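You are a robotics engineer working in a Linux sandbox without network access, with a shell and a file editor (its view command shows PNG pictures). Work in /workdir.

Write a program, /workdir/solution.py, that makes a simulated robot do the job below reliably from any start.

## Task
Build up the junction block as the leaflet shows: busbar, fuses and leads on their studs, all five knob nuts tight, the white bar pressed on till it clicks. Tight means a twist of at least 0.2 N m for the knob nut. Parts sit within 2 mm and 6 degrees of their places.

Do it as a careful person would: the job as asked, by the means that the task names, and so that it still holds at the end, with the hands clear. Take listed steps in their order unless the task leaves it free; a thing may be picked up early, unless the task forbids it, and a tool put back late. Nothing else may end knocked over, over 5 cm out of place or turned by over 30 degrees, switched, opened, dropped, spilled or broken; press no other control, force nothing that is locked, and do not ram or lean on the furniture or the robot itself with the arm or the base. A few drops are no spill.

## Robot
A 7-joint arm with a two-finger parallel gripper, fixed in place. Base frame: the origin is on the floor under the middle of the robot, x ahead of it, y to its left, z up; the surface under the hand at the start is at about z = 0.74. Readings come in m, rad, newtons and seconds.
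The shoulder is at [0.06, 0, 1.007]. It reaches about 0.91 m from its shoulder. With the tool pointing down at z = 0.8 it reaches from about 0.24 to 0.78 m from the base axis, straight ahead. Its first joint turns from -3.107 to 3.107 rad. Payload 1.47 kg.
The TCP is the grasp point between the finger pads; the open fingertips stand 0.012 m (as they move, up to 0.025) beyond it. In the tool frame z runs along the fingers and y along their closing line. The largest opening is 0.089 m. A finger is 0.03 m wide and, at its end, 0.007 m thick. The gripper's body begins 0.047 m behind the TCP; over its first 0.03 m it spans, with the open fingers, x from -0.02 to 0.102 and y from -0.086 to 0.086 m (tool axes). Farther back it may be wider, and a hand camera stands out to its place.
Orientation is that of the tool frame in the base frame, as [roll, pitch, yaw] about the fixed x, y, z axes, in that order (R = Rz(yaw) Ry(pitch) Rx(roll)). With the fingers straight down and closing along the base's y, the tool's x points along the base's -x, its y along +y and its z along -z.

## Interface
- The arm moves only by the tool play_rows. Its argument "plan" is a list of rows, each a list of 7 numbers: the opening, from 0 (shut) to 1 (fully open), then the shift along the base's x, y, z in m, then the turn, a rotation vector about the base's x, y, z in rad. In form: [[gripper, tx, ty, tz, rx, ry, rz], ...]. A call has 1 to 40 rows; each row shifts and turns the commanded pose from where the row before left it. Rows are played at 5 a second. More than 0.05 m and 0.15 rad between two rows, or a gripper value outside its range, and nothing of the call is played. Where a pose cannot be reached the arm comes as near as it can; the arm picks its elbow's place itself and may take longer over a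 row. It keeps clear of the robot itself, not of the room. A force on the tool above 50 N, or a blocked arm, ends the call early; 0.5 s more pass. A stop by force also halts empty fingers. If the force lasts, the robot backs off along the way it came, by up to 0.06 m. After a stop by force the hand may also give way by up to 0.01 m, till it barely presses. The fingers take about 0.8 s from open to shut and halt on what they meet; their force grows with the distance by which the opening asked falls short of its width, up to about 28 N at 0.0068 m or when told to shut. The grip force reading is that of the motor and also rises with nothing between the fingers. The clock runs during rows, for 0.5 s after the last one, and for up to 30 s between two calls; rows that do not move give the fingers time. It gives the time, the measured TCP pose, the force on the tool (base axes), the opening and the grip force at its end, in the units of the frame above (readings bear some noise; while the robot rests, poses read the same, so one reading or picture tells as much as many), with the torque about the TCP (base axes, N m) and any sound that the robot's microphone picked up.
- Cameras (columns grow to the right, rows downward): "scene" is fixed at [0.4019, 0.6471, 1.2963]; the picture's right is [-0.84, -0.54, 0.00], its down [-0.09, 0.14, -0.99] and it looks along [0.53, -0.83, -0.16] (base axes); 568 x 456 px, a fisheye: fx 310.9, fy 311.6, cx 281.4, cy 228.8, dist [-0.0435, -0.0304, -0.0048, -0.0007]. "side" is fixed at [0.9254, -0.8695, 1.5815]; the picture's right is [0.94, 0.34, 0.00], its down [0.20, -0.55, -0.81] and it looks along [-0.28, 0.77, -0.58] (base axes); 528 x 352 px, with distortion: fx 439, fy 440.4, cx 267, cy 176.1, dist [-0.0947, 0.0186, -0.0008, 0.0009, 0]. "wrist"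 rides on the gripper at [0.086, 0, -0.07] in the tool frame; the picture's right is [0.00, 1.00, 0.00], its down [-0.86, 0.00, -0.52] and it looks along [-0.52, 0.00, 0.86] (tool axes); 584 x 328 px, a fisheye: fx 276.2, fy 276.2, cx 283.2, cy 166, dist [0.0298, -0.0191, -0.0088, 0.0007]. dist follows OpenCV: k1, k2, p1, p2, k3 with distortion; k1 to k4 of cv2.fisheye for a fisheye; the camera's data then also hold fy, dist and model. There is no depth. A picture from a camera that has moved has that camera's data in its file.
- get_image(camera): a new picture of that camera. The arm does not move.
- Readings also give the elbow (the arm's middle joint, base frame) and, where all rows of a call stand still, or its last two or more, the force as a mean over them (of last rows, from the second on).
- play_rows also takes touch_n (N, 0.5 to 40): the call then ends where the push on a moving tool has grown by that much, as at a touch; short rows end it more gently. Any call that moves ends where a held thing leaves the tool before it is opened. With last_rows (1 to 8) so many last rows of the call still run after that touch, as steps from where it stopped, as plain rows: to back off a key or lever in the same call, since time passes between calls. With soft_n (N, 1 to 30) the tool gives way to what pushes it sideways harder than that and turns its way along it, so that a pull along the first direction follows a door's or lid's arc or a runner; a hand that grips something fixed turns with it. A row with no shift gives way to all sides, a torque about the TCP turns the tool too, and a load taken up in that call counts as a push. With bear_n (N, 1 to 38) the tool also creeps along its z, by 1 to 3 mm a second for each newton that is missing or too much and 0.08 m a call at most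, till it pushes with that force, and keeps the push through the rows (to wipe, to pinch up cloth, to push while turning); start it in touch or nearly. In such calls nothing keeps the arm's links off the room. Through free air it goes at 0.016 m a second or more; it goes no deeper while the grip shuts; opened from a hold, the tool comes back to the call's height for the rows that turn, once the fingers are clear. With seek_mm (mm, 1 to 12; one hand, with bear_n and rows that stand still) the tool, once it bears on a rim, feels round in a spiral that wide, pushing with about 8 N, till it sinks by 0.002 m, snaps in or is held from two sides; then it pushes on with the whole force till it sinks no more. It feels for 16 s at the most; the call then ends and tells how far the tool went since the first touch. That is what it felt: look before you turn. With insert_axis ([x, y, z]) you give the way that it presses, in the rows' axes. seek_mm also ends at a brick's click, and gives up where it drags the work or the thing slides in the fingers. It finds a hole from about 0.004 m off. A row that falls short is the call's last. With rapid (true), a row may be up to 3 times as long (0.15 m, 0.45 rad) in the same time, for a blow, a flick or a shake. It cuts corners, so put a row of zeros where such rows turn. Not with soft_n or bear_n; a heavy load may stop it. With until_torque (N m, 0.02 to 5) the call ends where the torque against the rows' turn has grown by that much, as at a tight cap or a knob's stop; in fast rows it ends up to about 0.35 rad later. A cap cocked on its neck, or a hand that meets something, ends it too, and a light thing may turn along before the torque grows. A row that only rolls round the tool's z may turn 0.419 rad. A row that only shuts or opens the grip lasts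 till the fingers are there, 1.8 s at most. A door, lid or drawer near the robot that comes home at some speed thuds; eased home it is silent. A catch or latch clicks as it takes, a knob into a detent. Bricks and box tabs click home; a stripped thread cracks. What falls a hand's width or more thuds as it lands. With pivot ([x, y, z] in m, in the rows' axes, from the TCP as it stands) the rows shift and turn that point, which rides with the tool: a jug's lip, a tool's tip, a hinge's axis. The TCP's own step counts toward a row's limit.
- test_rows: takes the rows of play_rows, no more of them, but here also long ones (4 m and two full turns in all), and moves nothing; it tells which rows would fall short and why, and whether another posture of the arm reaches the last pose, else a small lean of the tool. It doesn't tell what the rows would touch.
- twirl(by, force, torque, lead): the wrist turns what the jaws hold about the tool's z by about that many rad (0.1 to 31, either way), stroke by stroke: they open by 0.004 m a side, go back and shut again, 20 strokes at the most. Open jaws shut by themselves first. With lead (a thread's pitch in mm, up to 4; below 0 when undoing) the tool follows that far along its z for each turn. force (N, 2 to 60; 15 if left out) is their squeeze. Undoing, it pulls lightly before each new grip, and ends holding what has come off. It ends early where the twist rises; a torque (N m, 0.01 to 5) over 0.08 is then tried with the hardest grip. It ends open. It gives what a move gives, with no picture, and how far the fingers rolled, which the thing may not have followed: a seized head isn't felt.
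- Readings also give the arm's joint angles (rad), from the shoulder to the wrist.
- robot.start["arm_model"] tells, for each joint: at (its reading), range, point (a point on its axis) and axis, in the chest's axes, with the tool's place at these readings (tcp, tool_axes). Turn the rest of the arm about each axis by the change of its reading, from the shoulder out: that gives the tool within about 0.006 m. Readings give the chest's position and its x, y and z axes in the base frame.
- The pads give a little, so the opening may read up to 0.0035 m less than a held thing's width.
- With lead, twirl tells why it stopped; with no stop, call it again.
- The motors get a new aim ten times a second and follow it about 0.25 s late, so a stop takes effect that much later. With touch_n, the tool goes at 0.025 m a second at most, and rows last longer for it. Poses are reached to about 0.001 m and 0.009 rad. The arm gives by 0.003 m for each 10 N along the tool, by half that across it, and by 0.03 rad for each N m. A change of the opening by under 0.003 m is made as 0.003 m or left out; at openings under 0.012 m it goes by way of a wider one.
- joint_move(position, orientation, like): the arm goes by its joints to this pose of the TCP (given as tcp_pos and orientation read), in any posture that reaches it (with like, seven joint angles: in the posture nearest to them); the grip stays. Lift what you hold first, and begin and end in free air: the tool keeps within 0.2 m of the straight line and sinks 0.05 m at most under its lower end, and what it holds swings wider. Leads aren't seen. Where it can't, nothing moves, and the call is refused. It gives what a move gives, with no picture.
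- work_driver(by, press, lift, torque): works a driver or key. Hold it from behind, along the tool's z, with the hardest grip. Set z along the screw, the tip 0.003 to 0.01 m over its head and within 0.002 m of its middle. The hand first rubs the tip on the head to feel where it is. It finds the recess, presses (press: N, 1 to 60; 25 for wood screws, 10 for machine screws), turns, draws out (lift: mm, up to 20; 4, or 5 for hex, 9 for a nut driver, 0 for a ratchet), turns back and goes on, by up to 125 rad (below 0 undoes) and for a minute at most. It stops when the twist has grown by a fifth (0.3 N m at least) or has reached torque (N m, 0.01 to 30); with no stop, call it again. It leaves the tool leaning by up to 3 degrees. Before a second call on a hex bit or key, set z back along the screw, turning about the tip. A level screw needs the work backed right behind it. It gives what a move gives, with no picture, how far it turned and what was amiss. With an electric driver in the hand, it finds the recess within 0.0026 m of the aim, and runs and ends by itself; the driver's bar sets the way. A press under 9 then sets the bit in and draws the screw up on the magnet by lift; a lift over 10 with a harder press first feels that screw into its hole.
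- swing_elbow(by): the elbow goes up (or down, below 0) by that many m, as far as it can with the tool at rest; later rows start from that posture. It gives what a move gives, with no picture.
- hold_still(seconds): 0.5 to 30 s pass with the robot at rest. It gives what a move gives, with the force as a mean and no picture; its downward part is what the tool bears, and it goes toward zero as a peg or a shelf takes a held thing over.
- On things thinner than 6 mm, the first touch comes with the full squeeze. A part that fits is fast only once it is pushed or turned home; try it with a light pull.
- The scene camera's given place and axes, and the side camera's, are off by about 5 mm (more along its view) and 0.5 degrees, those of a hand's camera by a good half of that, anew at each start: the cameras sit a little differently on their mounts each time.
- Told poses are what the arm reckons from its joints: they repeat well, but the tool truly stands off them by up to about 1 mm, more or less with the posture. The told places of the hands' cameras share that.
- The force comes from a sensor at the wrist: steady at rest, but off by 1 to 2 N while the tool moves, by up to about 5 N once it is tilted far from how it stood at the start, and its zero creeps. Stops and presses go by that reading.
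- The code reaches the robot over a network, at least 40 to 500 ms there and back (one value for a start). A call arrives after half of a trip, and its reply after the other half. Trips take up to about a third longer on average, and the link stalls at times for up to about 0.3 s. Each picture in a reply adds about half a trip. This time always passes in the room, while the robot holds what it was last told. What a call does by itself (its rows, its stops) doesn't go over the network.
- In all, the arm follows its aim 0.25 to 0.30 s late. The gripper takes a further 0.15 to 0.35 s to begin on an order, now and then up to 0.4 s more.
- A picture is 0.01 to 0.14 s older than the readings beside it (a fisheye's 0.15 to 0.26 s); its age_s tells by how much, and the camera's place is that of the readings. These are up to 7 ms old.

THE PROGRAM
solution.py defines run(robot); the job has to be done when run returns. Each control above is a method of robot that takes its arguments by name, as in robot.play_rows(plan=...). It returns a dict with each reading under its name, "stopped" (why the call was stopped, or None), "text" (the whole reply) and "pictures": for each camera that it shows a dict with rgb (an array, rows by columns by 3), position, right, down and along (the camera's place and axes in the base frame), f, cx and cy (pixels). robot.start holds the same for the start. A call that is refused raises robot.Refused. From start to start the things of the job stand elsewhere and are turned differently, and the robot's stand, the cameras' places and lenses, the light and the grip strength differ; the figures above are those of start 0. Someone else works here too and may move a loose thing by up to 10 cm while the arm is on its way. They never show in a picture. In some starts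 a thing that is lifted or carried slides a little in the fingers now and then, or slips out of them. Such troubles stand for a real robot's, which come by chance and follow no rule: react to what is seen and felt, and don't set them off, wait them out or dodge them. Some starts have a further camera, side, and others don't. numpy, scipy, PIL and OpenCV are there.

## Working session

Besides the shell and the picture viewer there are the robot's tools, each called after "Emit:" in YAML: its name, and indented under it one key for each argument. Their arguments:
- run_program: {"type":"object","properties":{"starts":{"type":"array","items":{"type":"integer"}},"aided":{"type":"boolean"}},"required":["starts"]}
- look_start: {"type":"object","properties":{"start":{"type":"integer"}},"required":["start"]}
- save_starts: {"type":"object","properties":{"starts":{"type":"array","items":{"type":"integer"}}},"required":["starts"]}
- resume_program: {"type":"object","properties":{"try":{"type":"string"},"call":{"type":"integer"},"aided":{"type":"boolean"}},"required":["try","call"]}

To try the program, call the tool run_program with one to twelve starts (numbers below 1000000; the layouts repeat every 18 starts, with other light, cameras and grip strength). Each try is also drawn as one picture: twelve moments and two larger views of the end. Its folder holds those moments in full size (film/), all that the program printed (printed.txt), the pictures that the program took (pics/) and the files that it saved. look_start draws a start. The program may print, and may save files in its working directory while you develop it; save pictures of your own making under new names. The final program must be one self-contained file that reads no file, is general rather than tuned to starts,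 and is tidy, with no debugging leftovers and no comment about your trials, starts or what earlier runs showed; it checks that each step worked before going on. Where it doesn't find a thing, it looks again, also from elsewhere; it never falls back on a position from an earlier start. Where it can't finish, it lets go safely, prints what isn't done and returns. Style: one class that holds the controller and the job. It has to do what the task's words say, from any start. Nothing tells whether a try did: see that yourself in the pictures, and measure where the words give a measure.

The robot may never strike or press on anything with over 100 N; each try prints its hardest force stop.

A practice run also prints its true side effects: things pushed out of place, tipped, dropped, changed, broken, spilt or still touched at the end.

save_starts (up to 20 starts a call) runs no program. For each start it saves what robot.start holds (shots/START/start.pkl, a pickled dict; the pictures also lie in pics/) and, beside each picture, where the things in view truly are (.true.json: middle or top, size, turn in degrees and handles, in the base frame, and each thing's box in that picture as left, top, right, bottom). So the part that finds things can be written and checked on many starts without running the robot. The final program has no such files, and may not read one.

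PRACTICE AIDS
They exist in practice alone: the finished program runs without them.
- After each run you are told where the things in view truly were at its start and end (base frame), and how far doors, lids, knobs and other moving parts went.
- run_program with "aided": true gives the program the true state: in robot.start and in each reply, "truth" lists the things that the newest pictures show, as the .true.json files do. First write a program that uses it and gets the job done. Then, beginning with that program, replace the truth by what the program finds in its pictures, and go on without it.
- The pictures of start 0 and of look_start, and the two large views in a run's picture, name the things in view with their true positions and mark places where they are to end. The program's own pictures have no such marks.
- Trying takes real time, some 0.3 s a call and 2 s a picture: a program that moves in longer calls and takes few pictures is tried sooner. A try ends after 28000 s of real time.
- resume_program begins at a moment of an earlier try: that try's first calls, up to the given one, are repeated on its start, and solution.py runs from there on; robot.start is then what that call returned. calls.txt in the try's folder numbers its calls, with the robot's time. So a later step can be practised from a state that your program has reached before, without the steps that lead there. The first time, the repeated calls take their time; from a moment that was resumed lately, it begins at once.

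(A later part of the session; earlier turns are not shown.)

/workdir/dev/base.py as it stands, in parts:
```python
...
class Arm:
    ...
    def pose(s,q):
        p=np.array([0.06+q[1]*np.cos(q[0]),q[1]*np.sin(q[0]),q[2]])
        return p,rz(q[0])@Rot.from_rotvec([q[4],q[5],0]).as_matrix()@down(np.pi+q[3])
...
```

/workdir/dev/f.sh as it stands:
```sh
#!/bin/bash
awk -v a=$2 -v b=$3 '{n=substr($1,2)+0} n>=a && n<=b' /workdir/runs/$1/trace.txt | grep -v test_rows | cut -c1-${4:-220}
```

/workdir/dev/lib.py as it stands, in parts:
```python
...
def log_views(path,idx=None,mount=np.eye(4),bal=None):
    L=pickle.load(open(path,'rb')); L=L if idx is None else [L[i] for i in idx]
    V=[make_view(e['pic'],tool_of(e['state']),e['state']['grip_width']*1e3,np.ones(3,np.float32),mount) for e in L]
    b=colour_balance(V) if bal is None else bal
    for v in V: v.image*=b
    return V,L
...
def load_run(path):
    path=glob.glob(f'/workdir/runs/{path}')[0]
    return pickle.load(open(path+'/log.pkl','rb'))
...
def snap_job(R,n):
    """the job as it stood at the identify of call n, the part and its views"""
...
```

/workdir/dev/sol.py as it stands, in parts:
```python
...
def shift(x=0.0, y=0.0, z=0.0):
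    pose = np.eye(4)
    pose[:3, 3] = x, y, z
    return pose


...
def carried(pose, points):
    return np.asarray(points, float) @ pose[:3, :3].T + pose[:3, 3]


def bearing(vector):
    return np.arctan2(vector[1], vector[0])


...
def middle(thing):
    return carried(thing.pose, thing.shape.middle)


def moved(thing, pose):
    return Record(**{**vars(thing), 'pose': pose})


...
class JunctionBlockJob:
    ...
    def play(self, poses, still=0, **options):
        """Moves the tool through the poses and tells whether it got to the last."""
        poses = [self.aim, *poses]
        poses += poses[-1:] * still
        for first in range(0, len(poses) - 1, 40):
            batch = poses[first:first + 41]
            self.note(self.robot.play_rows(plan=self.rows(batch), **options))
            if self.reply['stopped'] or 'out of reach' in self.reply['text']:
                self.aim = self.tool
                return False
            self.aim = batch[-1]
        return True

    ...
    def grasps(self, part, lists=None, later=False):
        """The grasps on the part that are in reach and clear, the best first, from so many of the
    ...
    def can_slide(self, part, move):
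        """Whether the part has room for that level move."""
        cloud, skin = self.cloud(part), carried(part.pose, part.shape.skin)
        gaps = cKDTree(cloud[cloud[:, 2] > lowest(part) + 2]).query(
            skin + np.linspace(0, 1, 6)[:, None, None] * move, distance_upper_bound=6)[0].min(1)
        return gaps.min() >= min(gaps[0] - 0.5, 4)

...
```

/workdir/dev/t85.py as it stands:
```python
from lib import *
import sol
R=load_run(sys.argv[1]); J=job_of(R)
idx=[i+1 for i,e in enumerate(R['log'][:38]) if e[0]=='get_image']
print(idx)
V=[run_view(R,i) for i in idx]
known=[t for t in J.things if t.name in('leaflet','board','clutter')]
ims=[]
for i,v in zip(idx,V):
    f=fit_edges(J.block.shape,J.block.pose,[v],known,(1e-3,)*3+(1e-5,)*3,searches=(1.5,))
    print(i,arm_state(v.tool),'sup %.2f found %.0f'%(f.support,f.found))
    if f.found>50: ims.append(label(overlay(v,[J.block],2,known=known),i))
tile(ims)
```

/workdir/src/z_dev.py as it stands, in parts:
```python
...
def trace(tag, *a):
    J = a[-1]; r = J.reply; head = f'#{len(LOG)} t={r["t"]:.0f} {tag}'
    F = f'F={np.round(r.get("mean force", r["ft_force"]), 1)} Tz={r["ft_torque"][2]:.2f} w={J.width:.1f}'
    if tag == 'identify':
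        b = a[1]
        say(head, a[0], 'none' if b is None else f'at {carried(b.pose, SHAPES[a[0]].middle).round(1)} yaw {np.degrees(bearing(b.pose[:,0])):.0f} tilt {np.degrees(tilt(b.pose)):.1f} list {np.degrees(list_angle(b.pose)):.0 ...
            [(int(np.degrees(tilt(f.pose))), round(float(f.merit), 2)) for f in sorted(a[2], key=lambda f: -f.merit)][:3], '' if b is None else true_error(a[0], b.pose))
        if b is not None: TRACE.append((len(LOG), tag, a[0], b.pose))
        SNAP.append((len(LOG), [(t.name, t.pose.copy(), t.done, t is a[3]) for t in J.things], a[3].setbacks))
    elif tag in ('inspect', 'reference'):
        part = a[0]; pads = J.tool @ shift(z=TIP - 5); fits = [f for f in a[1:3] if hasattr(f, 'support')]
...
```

```bash
cd /workdir/dev; python3 - <<'EOF'
from lib import *
R=load_run('061_start175')
for i,e in enumerate(R['log'][30:44],31):
    if e[0]=='play_rows': print(i,{k:v for k,v in e[1].items() if k!='plan'},len(e[1]['plan']),e[2]['tcp_pos'],e[2]['ft_force'],e[2]['grip_width'],e[2]['stopped'], e[2]['text'][:300].replace('\n',' | ') if 'bear_n' in e[1] else '')
EOF
cd ..; grep -n "DROP nut" runs/065_start205/trace.txt; dev/f.sh 065_start205 560 1200 200 | grep -v "stroke\|thread\|inspect\|reference\|start \|twirl\|seated"
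```

```text
32 {} 8 [0.6276, -0.1879, 0.8906] [0.3, 0.3, 0.0] 0.0888 None 
35 {} 23 [0.6385, -0.211, 0.8338] [-0.3, -0.1, -0.2] 0.0 None 
36 {'touch_n': 3} 12 [0.6387, -0.2105, 0.7975] [-0.2, 0.5, 0.6] 0.0 stopped in row 11: the force on the tool changed by as much as was asked; the commanded pose now lies on the row's line, as far along as the tool got 
37 {'bear_n': 3} 4 [0.639, -0.2107, 0.7974] [-1.8, 1.0, 3.7] 0.0 None t: 74.8 | tcp_pos: [0.639, -0.2107, 0.7974] | orientation: [-3.138, -0.002, -0.778] | ft_force: [-1.8, 1.0, 3.7] | mean force: [-1.42, 1.08, 3.08] | ft_torque: [-0.03, 0.01, -0.01] | grip_width: 0.0 | grasp_force: 22.5 | joint angles: [0.049, 0.756, -0.511, 1.56, 0.433, 0.937, 0.173] | elbow: [0.2952, -0.0139, 1.189]
38 {'bear_n': 1} 4 [0.639, -0.2107, 0.7975] [0.2, 0.3, 0.4] 0.0 None t: 76.6 | tcp_pos: [0.639, -0.2107, 0.7975] | orientation: [-3.138, 0.0, -0.778] | ft_force: [0.2, 0.3, 0.4] | mean force: [-0.35, 0.53, 1.33] | ft_torque: [-0.06, 0.04, 0.0] | grip_width: 0.0 | grasp_force: 23.1 | joint angles: [0.049, 0.756, -0.511, 1.559, 0.433, 0.939, 0.173] | elbow: [0.2952, -0.0139, 1.189] | join
39 {} 5 [0.6384, -0.2113, 0.8418] [0.2, 0.2, -0.2] 0.0 None 
41 {} 6 [0.5629, -0.3264, 0.8203] [0.0, 0.3, -0.1] 0.0888 None 
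44 {} 14 [0.5647, -0.328, 0.8197] [0.2, 0.2, -0.1] 0.0888 None 
133:#554 t=1068 DROP nut over [ -1.  55. 105.] 0.0
206:#876 t=1821 DROP nut over [ -75. -441.  126.] 0.0
#565 t=1084 identify nut at [ 635.5 -291.9  753.9] yaw -180 tilt 180.0 list 180 sup 0.89 right 0.31 news 0.02 [(179, 1.27), (159, 1.16), (70, 1.14)] TRUE [-92.5  68.9  21.1] tilt 90
#574 t=1104 identify nut at [ 629.7 -278.3  764.7] yaw 154 tilt 159.9 list -180 sup 0.71 right 0.52 news 0.00 [(159, 1.15), (70, 1.15), (53, 1.09)] TRUE [-86.7  55.3  10.3] tilt 90
#592 t=1140 identify nut at [ 620.9 -290.4  766.4] yaw -154 tilt 160.2 list -178 sup 0.81 right 0.41 news 0.00 [(160, 1.15), (70, 1.0), (89, 0.98)] TRUE [-77.9  67.4   8.6] tilt 90
#604 t=1164 identify nut at [ 542.3 -221.8  774.6] yaw 156 tilt 90.0 list -164 sup 0.28 right 0.93 news 0.04 [(90, 1.33), (87, 1.26), (70, 1.07)] TRUE [ 0.7 -1.2  0.4] tilt 90
#613 t=1184 identify nut at [ 542.7 -222.3  774.7] yaw -42 tilt 90.0 list -2 sup 0.24 right 0.94 news 0.04 [(89, 1.31), (83, 1.17), (70, 1.12)] TRUE [ 0.3 -0.7  0.3] tilt 90
#613 PRINT nut: it could not be gripped where it lay
#624 t=1245 identify nut at [ 540.9 -224.3  774.7] yaw -50 tilt 90.0 list 1 sup 0.13 right 0.93 news 0.03 [(89, 1.15), (83, 1.14), (70, 1.07)] TRUE [2.1 1.3 0.3] tilt 90
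#633 t=1264 identify nut at [ 542.7 -222.   774.6] yaw -35 tilt 90.0 list 4 sup 0.22 right 0.94 news 0.03 [(89, 1.26), (70, 1.06), (70, 1.05)] TRUE [ 0.3 -1.   0.4] tilt 90
#633 PRINT nut: it could not be gripped where it lay
#644 t=1310 identify nut at [ 370.8 -248.7  754. ] yaw 1 tilt 0.0 list -0 sup 0.40 right 0.92 news 0.86 [(0, 2.28), (0, 2.28), (89, 1.66)] TRUE [0.2 0.7 0. ] tilt 0
#647 t=1314 hover [-0.15  0.22  0.  ] sup 0.42 right 0.92 cost 0.0 state [ -0.67 398.08 780.7    1.18   0.     0.  ] q7 -1.152
#650 t=1320 gripped short 0.0 F=[-0.3 -0.5  0.2] Tz=0.01 w=26.5 
#703 t=1445 identify nut at [ 284.1 -304.1  754. ] yaw 0 tilt 0.0 list -0 sup 0.42 right 0.92 news 0.86 [(0, 2.28), (0, 2.27), (90, 1.63)] TRUE [-0.1  0.1  0. ] tilt 0
#706 t=1448 hover [0.06 0.34 0.  ] sup 0.44 right 0.92 cost 0.0 state [ -0.94 377.71 780.7    0.77   0.     0.  ] q7 -0.731
#709 t=1454 gripped short 0.0 F=[-0.6 -0.2  0.1] Tz=0.02 w=27.3 
#762 t=1584 identify nut at [ 175.2 -421.   754. ] yaw -0 tilt 0.0 list -0 sup 0.42 right 0.92 news 0.85 [(0, 2.27), (0, 2.27), (89, 1.61)] TRUE [-0.2 -0.   0. ] tilt 0
#765 t=1588 hover [0.39 0.17 0.  ] sup 0.45 right 0.92 cost 0.0 state [ -1.3  436.46 780.7    0.86   0.     0.  ] q7 -1.033
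#768 t=1594 gripped short 0.0 F=[-0.1 -0.4  0.2] Tz=0.01 w=26.5 
#821 t=1720 identify nut at [ 235.  -570.9  754. ] yaw -180 tilt 180.0 list 180 sup 0.42 right 0.88 news 0.85 [(179, 2.24), (70, 1.26), (89, 1.09)] TRUE [ 0.  -0.1  0. ] tilt 180
#824 t=1724 hover [-0.23 -0.56  0.  ] sup 0.41 right 0.89 cost 1.6 state [ -1.26 607.32 779.94   0.74  -0.35   0.39] q7 -0.735
#827 t=1730 gripped short 0.0 F=[-0.6 -0.2 -0.2] Tz=-0.04 w=16.4 
#832 t=1743 down short 0.3 F=[-0.9 -0.3  0.8] Tz=-0.03 w=16.4 [ -1.28 598.9  767.4   -1.54  -1.05  -0.03]
#843 t=1759 identify nut at [ 208.1 -580.7  753.6] yaw -164 tilt 90.0 list -1 sup 0.36 right 0.88 news 0.81 [(89, 2.2), (70, 1.94), (0, 1.43)] TRUE [-0.1 -0.3 -0.6] tilt 90
#846 t=1768 hover [-0.82 -0.53  0.  ] sup 0.36 right 0.93 cost 2.3 state [ -1.35 600.31 771.01  -1.5    0.52   0.04] q7 0.84
#849 t=1774 gripped short 0.0 F=[-0.6  0.   0.2] Tz=0.02 w=26.5 
#854 t=1787 down short 0.9 F=[-0.5 -0.2  0.6] Tz=0.08 w=26.5 [ -1.39 599.11 772.     1.53   1.05  -0.04]
#865 t=1803 identify nut at [ 185.1 -586.9  753.9] yaw 0 tilt 0.0 list -0 sup 0.42 right 0.91 news 0.83 [(0, 2.27), (0, 2.26), (89, 1.63)] TRUE [-0.1 -0.1  0.1] tilt 0
#868 t=1807 hover [-0.14 -0.34  0.  ] sup 0.38 right 0.92 cost 0.0 state [ -1.36 600.1  780.7   -1.24   0.     0.  ] q7 0.791
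#871 t=1813 gripped short 0.0 F=[-0.4 -0.   0.3] Tz=0.01 w=26.9 
#876 t=1821 DROP nut over [ -75. -441.  126.] 0.0
#876 PRINT nut: a move ended early (the held thing left the tool (practice))
#887 t=1838 identify nut at [ 218.6 -581.9  752.2] yaw 178 tilt 70.5 list 0 sup 0.08 right 0.71 news 0.42 [(70, 1.81), (89, 1.66), (0, 1.27)] TRUE [-11.6   0.9   1.8] tilt 0
#896 t=1852 identify nut at [ 207.6 -581.5  754. ] yaw -0 tilt 0.0 list 0 sup 0.43 right 0.91 news 0.84 [(0, 2.31), (0, 2.31), (89, 1.64)] TRUE [-0.6  0.5  0. ] tilt 0
#899 t=1856 hover [-0.3   0.35  0.  ] sup 0.39 right 0.91 cost 0.0 state [ -1.32 599.98 780.7   -0.65   0.     0.  ] q7 0.253
#902 t=1861 gripped short 0.0 F=[-0.4 -0.7  0.1] Tz=0.01 w=26.9 
#955 t=1990 identify nut at [ 541.4 -223.5  774.7] yaw 17 tilt 90.0 list 65 sup 0.15 right 0.93 news 0.04 [(89, 1.2), (70, 1.2), (87, 1.1)] TRUE [1.6 0.5 0.3] tilt 90
#964 t=2012 identify nut at [ 541.  -224.5  774.7] yaw -134 tilt 90.0 list -84 sup 0.16 right 0.91 news 0.02 [(89, 1.14), (81, 1.12), (89, 1.09)] TRUE [2.  1.5 0.3] tilt 90
#982 t=2048 identify nut at [ 540.8 -224.4  774.6] yaw -66 tilt 90.0 list -15 sup 0.16 right 0.92 news 0.03 [(89, 1.17), (84, 1.11), (89, 1.1)] TRUE [2.2 1.4 0.4] tilt 90
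#994 t=2072 identify nut at [ 542.3 -222.5  774.7] yaw -40 tilt 90.0 list -1 sup 0.26 right 0.94 news 0.06 [(89, 1.35), (88, 1.3), (70, 1.12)] TRUE [ 0.7 -0.5  0.3] tilt 90
#1004 t=2100 identify nut at [ 523.9 -227.6  752.2] yaw -27 tilt 70.5 list 0 sup 0.21 right 0.92 news 0.02 [(70, 1.19), (89, 1.18), (86, 1.18)] TRUE [19.1  4.6 22.8] tilt 90
#1031 t=2150 identify nut at [ 540.  -223.9  774.7] yaw 136 tilt 90.0 list -178 sup 0.21 right 0.91 news 0.02 [(90, 1.2), (70, 1.16), (88, 1.1)] TRUE [3.  0.9 0.3] tilt 90
#1031 PRINT nut: it could not be gripped where it lay
#1042 t=2198 identify nut at [ 542.7 -222.2  774.7] yaw -41 tilt 90.0 list -1 sup 0.26 right 0.95 news 0.04 [(89, 1.35), (84, 1.23), (70, 1.12)] TRUE [ 0.3 -0.8  0.3] tilt 90
#1042 PRINT nut: it could not be gripped where it lay
#1053 t=2248 identify nut at [ 541.2 -223.4  774.7] yaw -31 tilt 90.0 list 18 sup 0.15 right 0.93 news 0.04 [(89, 1.2), (70, 1.15), (88, 1.14)] TRUE [1.8 0.4 0.3] tilt 90
#1062 t=2270 identify nut at [ 540.9 -224.4  774.7] yaw -53 tilt 90.0 list -2 sup 0.16 right 0.92 news 0.03 [(89, 1.19), (86, 1.17), (70, 1.08)] TRUE [2.1 1.4 0.3] tilt 90
#1080 t=2304 identify nut at [ 541.  -224.3  774.6] yaw -47 tilt 90.0 list 5 sup 0.16 right 0.92 news 0.02 [(89, 1.15), (86, 1.11), (70, 1.09)] TRUE [2.  1.3 0.4] tilt 90
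#1092 t=2327 identify nut at [ 542.2 -222.2  774.6] yaw -41 tilt 90.0 list -1 sup 0.26 right 0.93 news 0.04 [(89, 1.31), (87, 1.24), (0, 1.08)] TRUE [ 0.8 -0.8  0.4] tilt 90
#1101 t=2354 identify nut at [ 540.8 -224.1  774.7] yaw -51 tilt 90.0 list -0 sup 0.16 right 0.92 news 0.03 [(89, 1.18), (70, 1.17), (85, 1.16)] TRUE [2.2 1.1 0.3] tilt 90
#1131 t=2410 identify nut at [ 541.  -223.2  774.7] yaw 133 tilt 90.0 list -179 sup 0.16 right 0.93 news 0.03 [(90, 1.2), (70, 1.16), (83, 1.11)] TRUE [2.  0.2 0.3] tilt 90
#1131 PRINT nut: it was not found
#1196 t=2536 error Traceback (most recent call last):
#1196 PRINT Stopped: nut: it was not found. Not done: nut, bar
```

View /workdir/runs/065_start205/film.png

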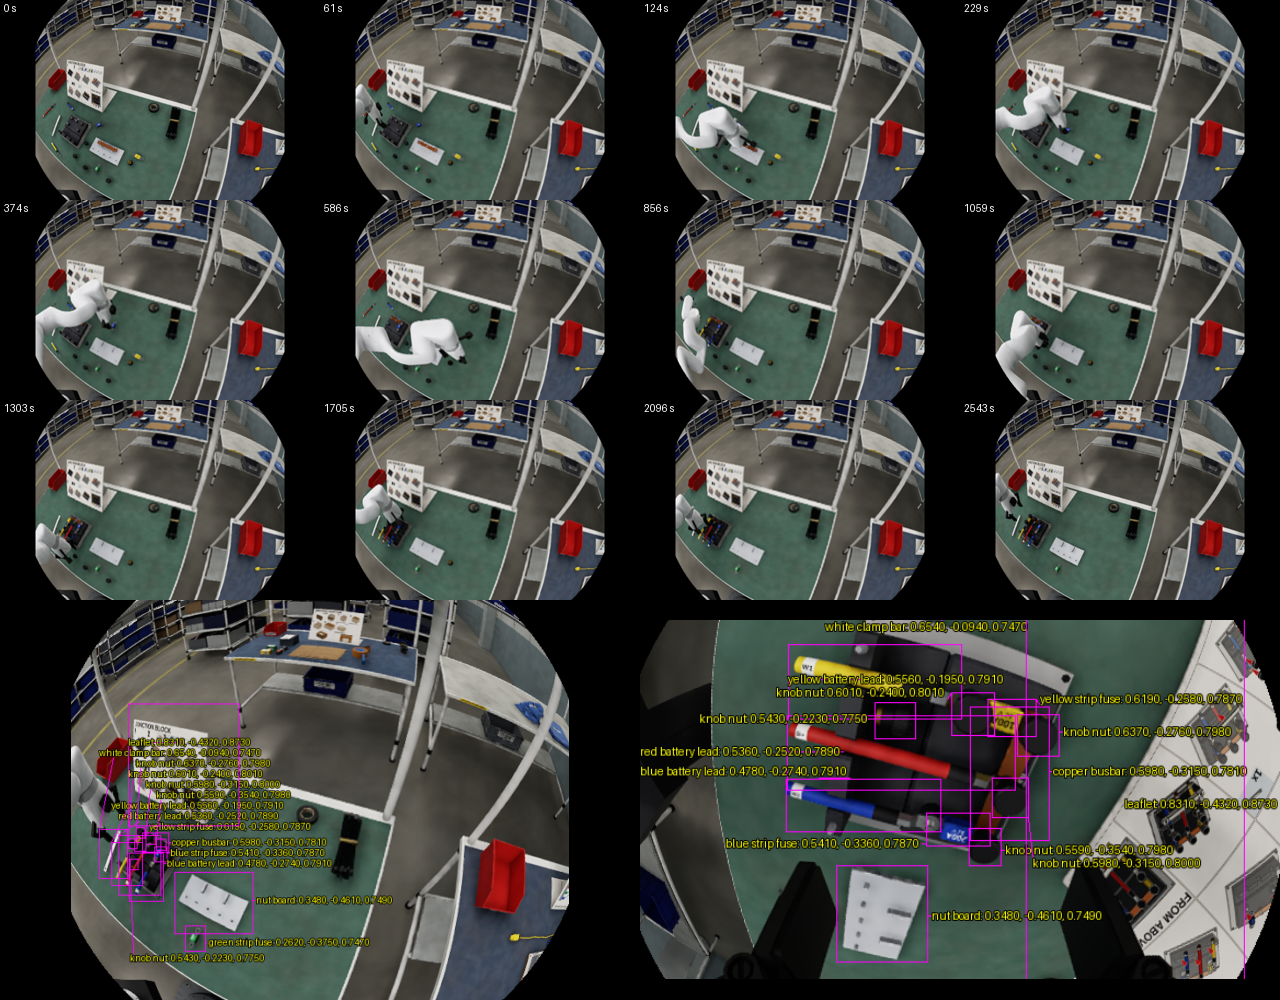

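```bash
cd /workdir/dev; grep -n "def snap_job" -A14 lib.py; cat > t89.py <<'EOF'
from lib import *
import sol
R=load_run('065_start205'); out=snap_job(R,1042); J,part=out[:2]
print(carried(inv(J.block.pose),middle(part)), np.degrees(bearing((inv(J.block.pose)@part.pose)[:,2])))
for dx,dy in [(0,0),(4,0),(6,0),(8,0),(12,0),(16,0),(25,0),(0,4),(0,2),(-6,0)]:
    mv=J.block.pose[:3,:3]@(dx,dy,0); there=moved(part,shift(*mv)@part.pose); t=time.time()
    n=next((k for k in range(1,10) if any(J.grasps(there,k))),None)
    print(dx,dy,'slide',J.can_slide(part,mv),'lists',n,'%.1fs'%(time.time()-t))
EOF
OMP_NUM_THREADS=1 timeout 500 python3 t89.py; python3 t85.py 061_start175; head -12 ../runs/061_start175/trace.txt | cut -c1-200
```

```text
71:def snap_job(R,n):
72-    """the job as it stood at the identify of call n, the part and its views"""
73-    _,things,setbacks=[s for s in R['snap'] if s[0]==n][0]
74-    J=job_of(R); shapes={t.name:t.shape for t in J.things}; J.things=[t for t in J.things if t.name in('block','clutter')]
75-    for name,pose,done,own in things:
76-        if name not in('block','clutter'):
77-            t=J.add(name,shapes.get(name) or SHAPES[name],pose.copy()); t.done=done
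78-            if own: part=t; t.setbacks=setbacks
79-    imgs=[i+1 for i,e in enumerate(R['log'][:n]) if e[0]=='get_image'][-3:]
80-    return J,part,[run_view(R,i) for i in imgs]
[3, 6, 9, 12, 15, 18, 21, 24, 27, 30, 33]
3 [   1.26  440.23 1071.     -0.     -0.     -0.89] sup 0.00 found 0
6 [   0.84  440.13 1070.6     0.      0.     -0.61] sup 0.55 found 673
9 [   0.42  439.84 1070.3     0.01    0.     -0.9 ] sup 0.55 found 1481
12 [  -0.   439.8 1070.7   -0.     0.    -0.6] sup 0.51 found 1591
15 [  -0.42  439.79 1070.3     0.     -0.     -0.9 ] sup 0.53 found 1745
18 [  -0.84  439.64 1071.      0.      0.     -0.6 ] sup 0.65 found 1860
21 [  -1.26  439.57 1070.2    -0.      0.     -0.9 ] sup 0.51 found 682
24 [ -0.34 637.55 890.6   -0.    -0.01  -0.  ] sup 0.59 found 1643
27 [ -0.38 615.62 890.2   -1.56   0.     0.  ] sup 0.57 found 1556
30 [ -0.31 615.13 890.2    1.56  -0.    -0.  ] sup 0.41 found 1114
33 [ -0.32 597.89 890.6    2.37   0.    -0.  ] sup 0.44 found 1318
#48 t=106 identify yellow fuse at [ 562.8 -328.   749.8] yaw 139 tilt 0.0 list 0 sup 0.59 right 0.90 news 0.88 [(0, 2.49), (179, 1.76), (90, 1.59)] 
#51 t=115 hover [ 0.13 -0.05 -0.  ] sup 0.69 right 0.88 cost 1.3 state [ -0.58 600.29 772.5   -0.15   0.     0.  ] q7 -0.117
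#54 t=121 gripped short 0.0 F=[ 0.2  0.2 -0. ] Tz=0.01 w=18.8 
#55 t=121 reference [-0.5 -0.1 -0.0 | [ 0.  -0.1 -0. ]] 0.62  w=18.8 
#59 t=132 down short -1.3 F=[-0.3  0.3  0.3] Tz=0.00 w=18.8 [ -1.12 419.68 771.6    0.     0.    -0.  ]
#70 t=152 identify busbar at [ 439.8 -408.9  762.5] yaw 45 tilt 0.0 list 0 sup 0.65 right 0.85 news 0.72 [(0, 2.48), (45, 2.05), (0, 1.92)] 
#73 t=164 hover [0.23 0.03 0.  ] sup 0.84 right 0.85 cost 0.1 state [ -0.82 558.11 783.     1.61   0.     0.  ] q7 -1.763
#76 t=171 gripped short 0.0 F=[0.  0.2 0.1] Tz=-0.01 w=19.9 
#77 t=171 reference [-0.3 -0.3 -0.0 | [ 0.  -0.1 -0.1]] 0.67  w=19.9 
#81 t=177 inspect [-0.0 0.2 0.0 | [ 0.   0.2 -0. ]] 0.50 [0.0 -0.1 2.9 | [0.  0.7 0. ]] 0.70 px 0.0 w=19.9 
#83 t=181 thread short 12.4 block [0.34 0.63] sup 0.43 off [ 0.33 -0.05 12.4 ] F=[-0.9  0.5 -0.7] Tz=-0.01 w=19.9
#84 t=199 !! play_rows stopped in row 6: it sank and bears again, or is held from two sides; the commanded pose is now the measured one [] [0.6703, -0.2433, 0.8071] 0.0199
```

View /workdir/v/a.png

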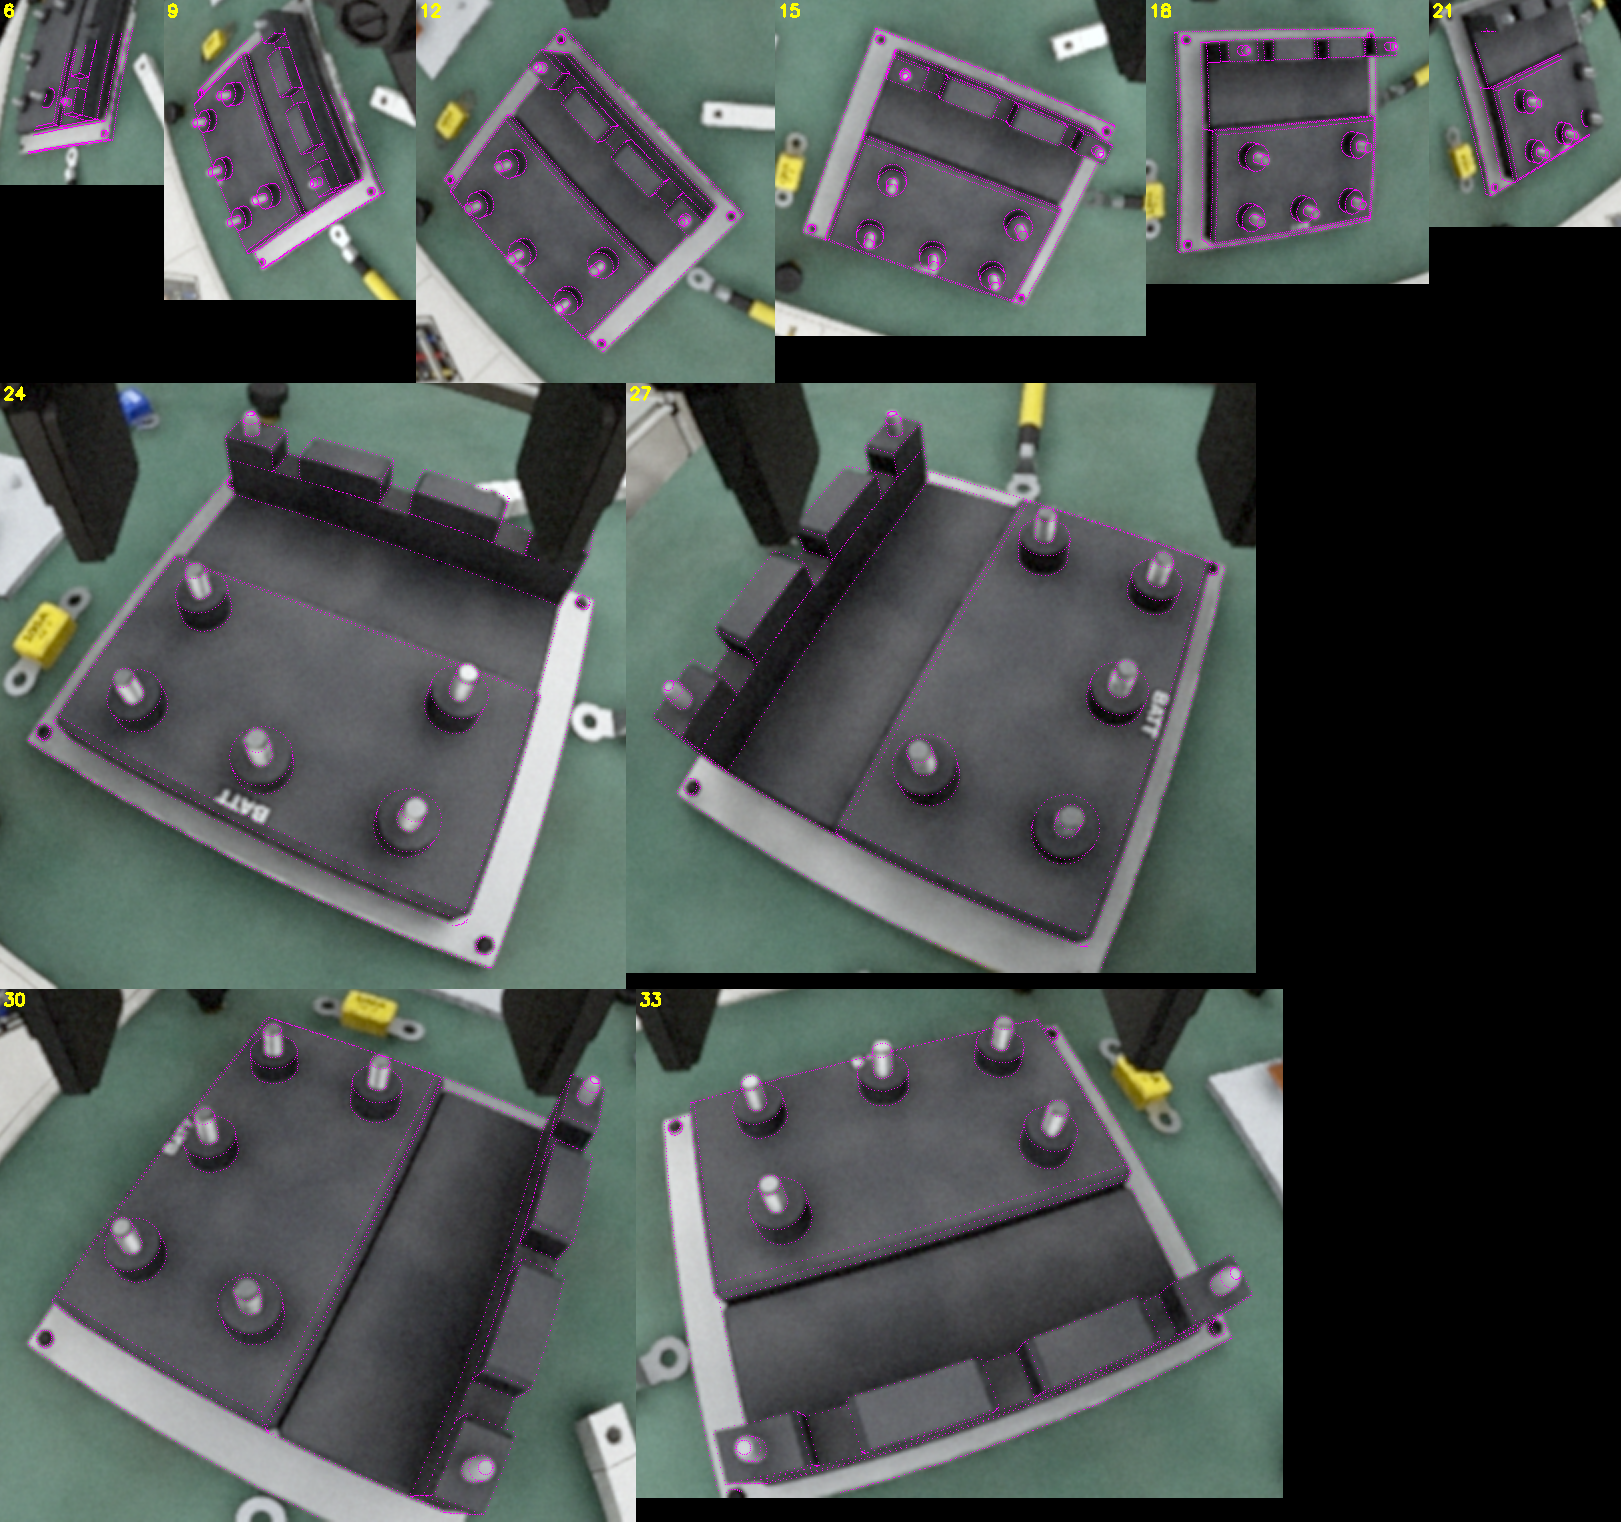

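```bash
cd /workdir && ls && cat dev/fin.sh dev/mk.sh && wc -l src/*.py && diff -r src old/src_1105 | head -60
```

```text
__pycache__
dev
old
pics
runs
shots
solution.py
src
start0
v
#!/bin/bash
cd /workdir; cat src/a_geometry.py src/b_vision.py src/c_job.py | grep -v '^ *trace(' > ${1:-solution.py} && python3 -m py_compile ${1:-solution.py} && wc -l ${1:-solution.py}; cp ${1:-solution.py} old/final_$(date +%d_%H%M%S).py
#!/bin/bash
cat /workdir/src/[a-z]_*.py ${1:+/workdir/dev/tests/$1.py} > /workdir/solution.py && python -m py_compile /workdir/solution.py && wc -l /workdir/solution.py
mkdir -p /workdir/old && cp /workdir/solution.py /workdir/old/$(date +%d_%H%M%S).py
  274 src/a_geometry.py
  298 src/b_vision.py
 1253 src/c_job.py
   95 src/z_dev.py
 1920 total
diff -r src/c_job.py old/src_1105/c_job.py
28c28
<     ('nut ends', 29, (0, 0, 13.7), 4.5),
---
>     ('nut ends', 27.5, (0, 0, 13.7), 4.5),
780,782c780,784
<         pose, across = part.pose, square[:, 1] @ part.pose[:, 2]
<         if part.name == 'nut' and abs(across) < 0.7:    # the jaws square a leaning nut up
<             pose = about(point, turn(*np.cross(square[:3, 1], pose[:3, 2]) * across)) @ pose
---
>         pose = part.pose
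>         if part.name == 'nut':      # the jaws square a leaning nut up as they close
>             across = square[:, 1] @ pose[:, 2]
>             askew = np.cross(square[:3, 1], pose[:3, 2]) * across * (1 if abs(across) < 0.7 else -1)
>             pose = about(point, turn(*askew)) @ pose
```

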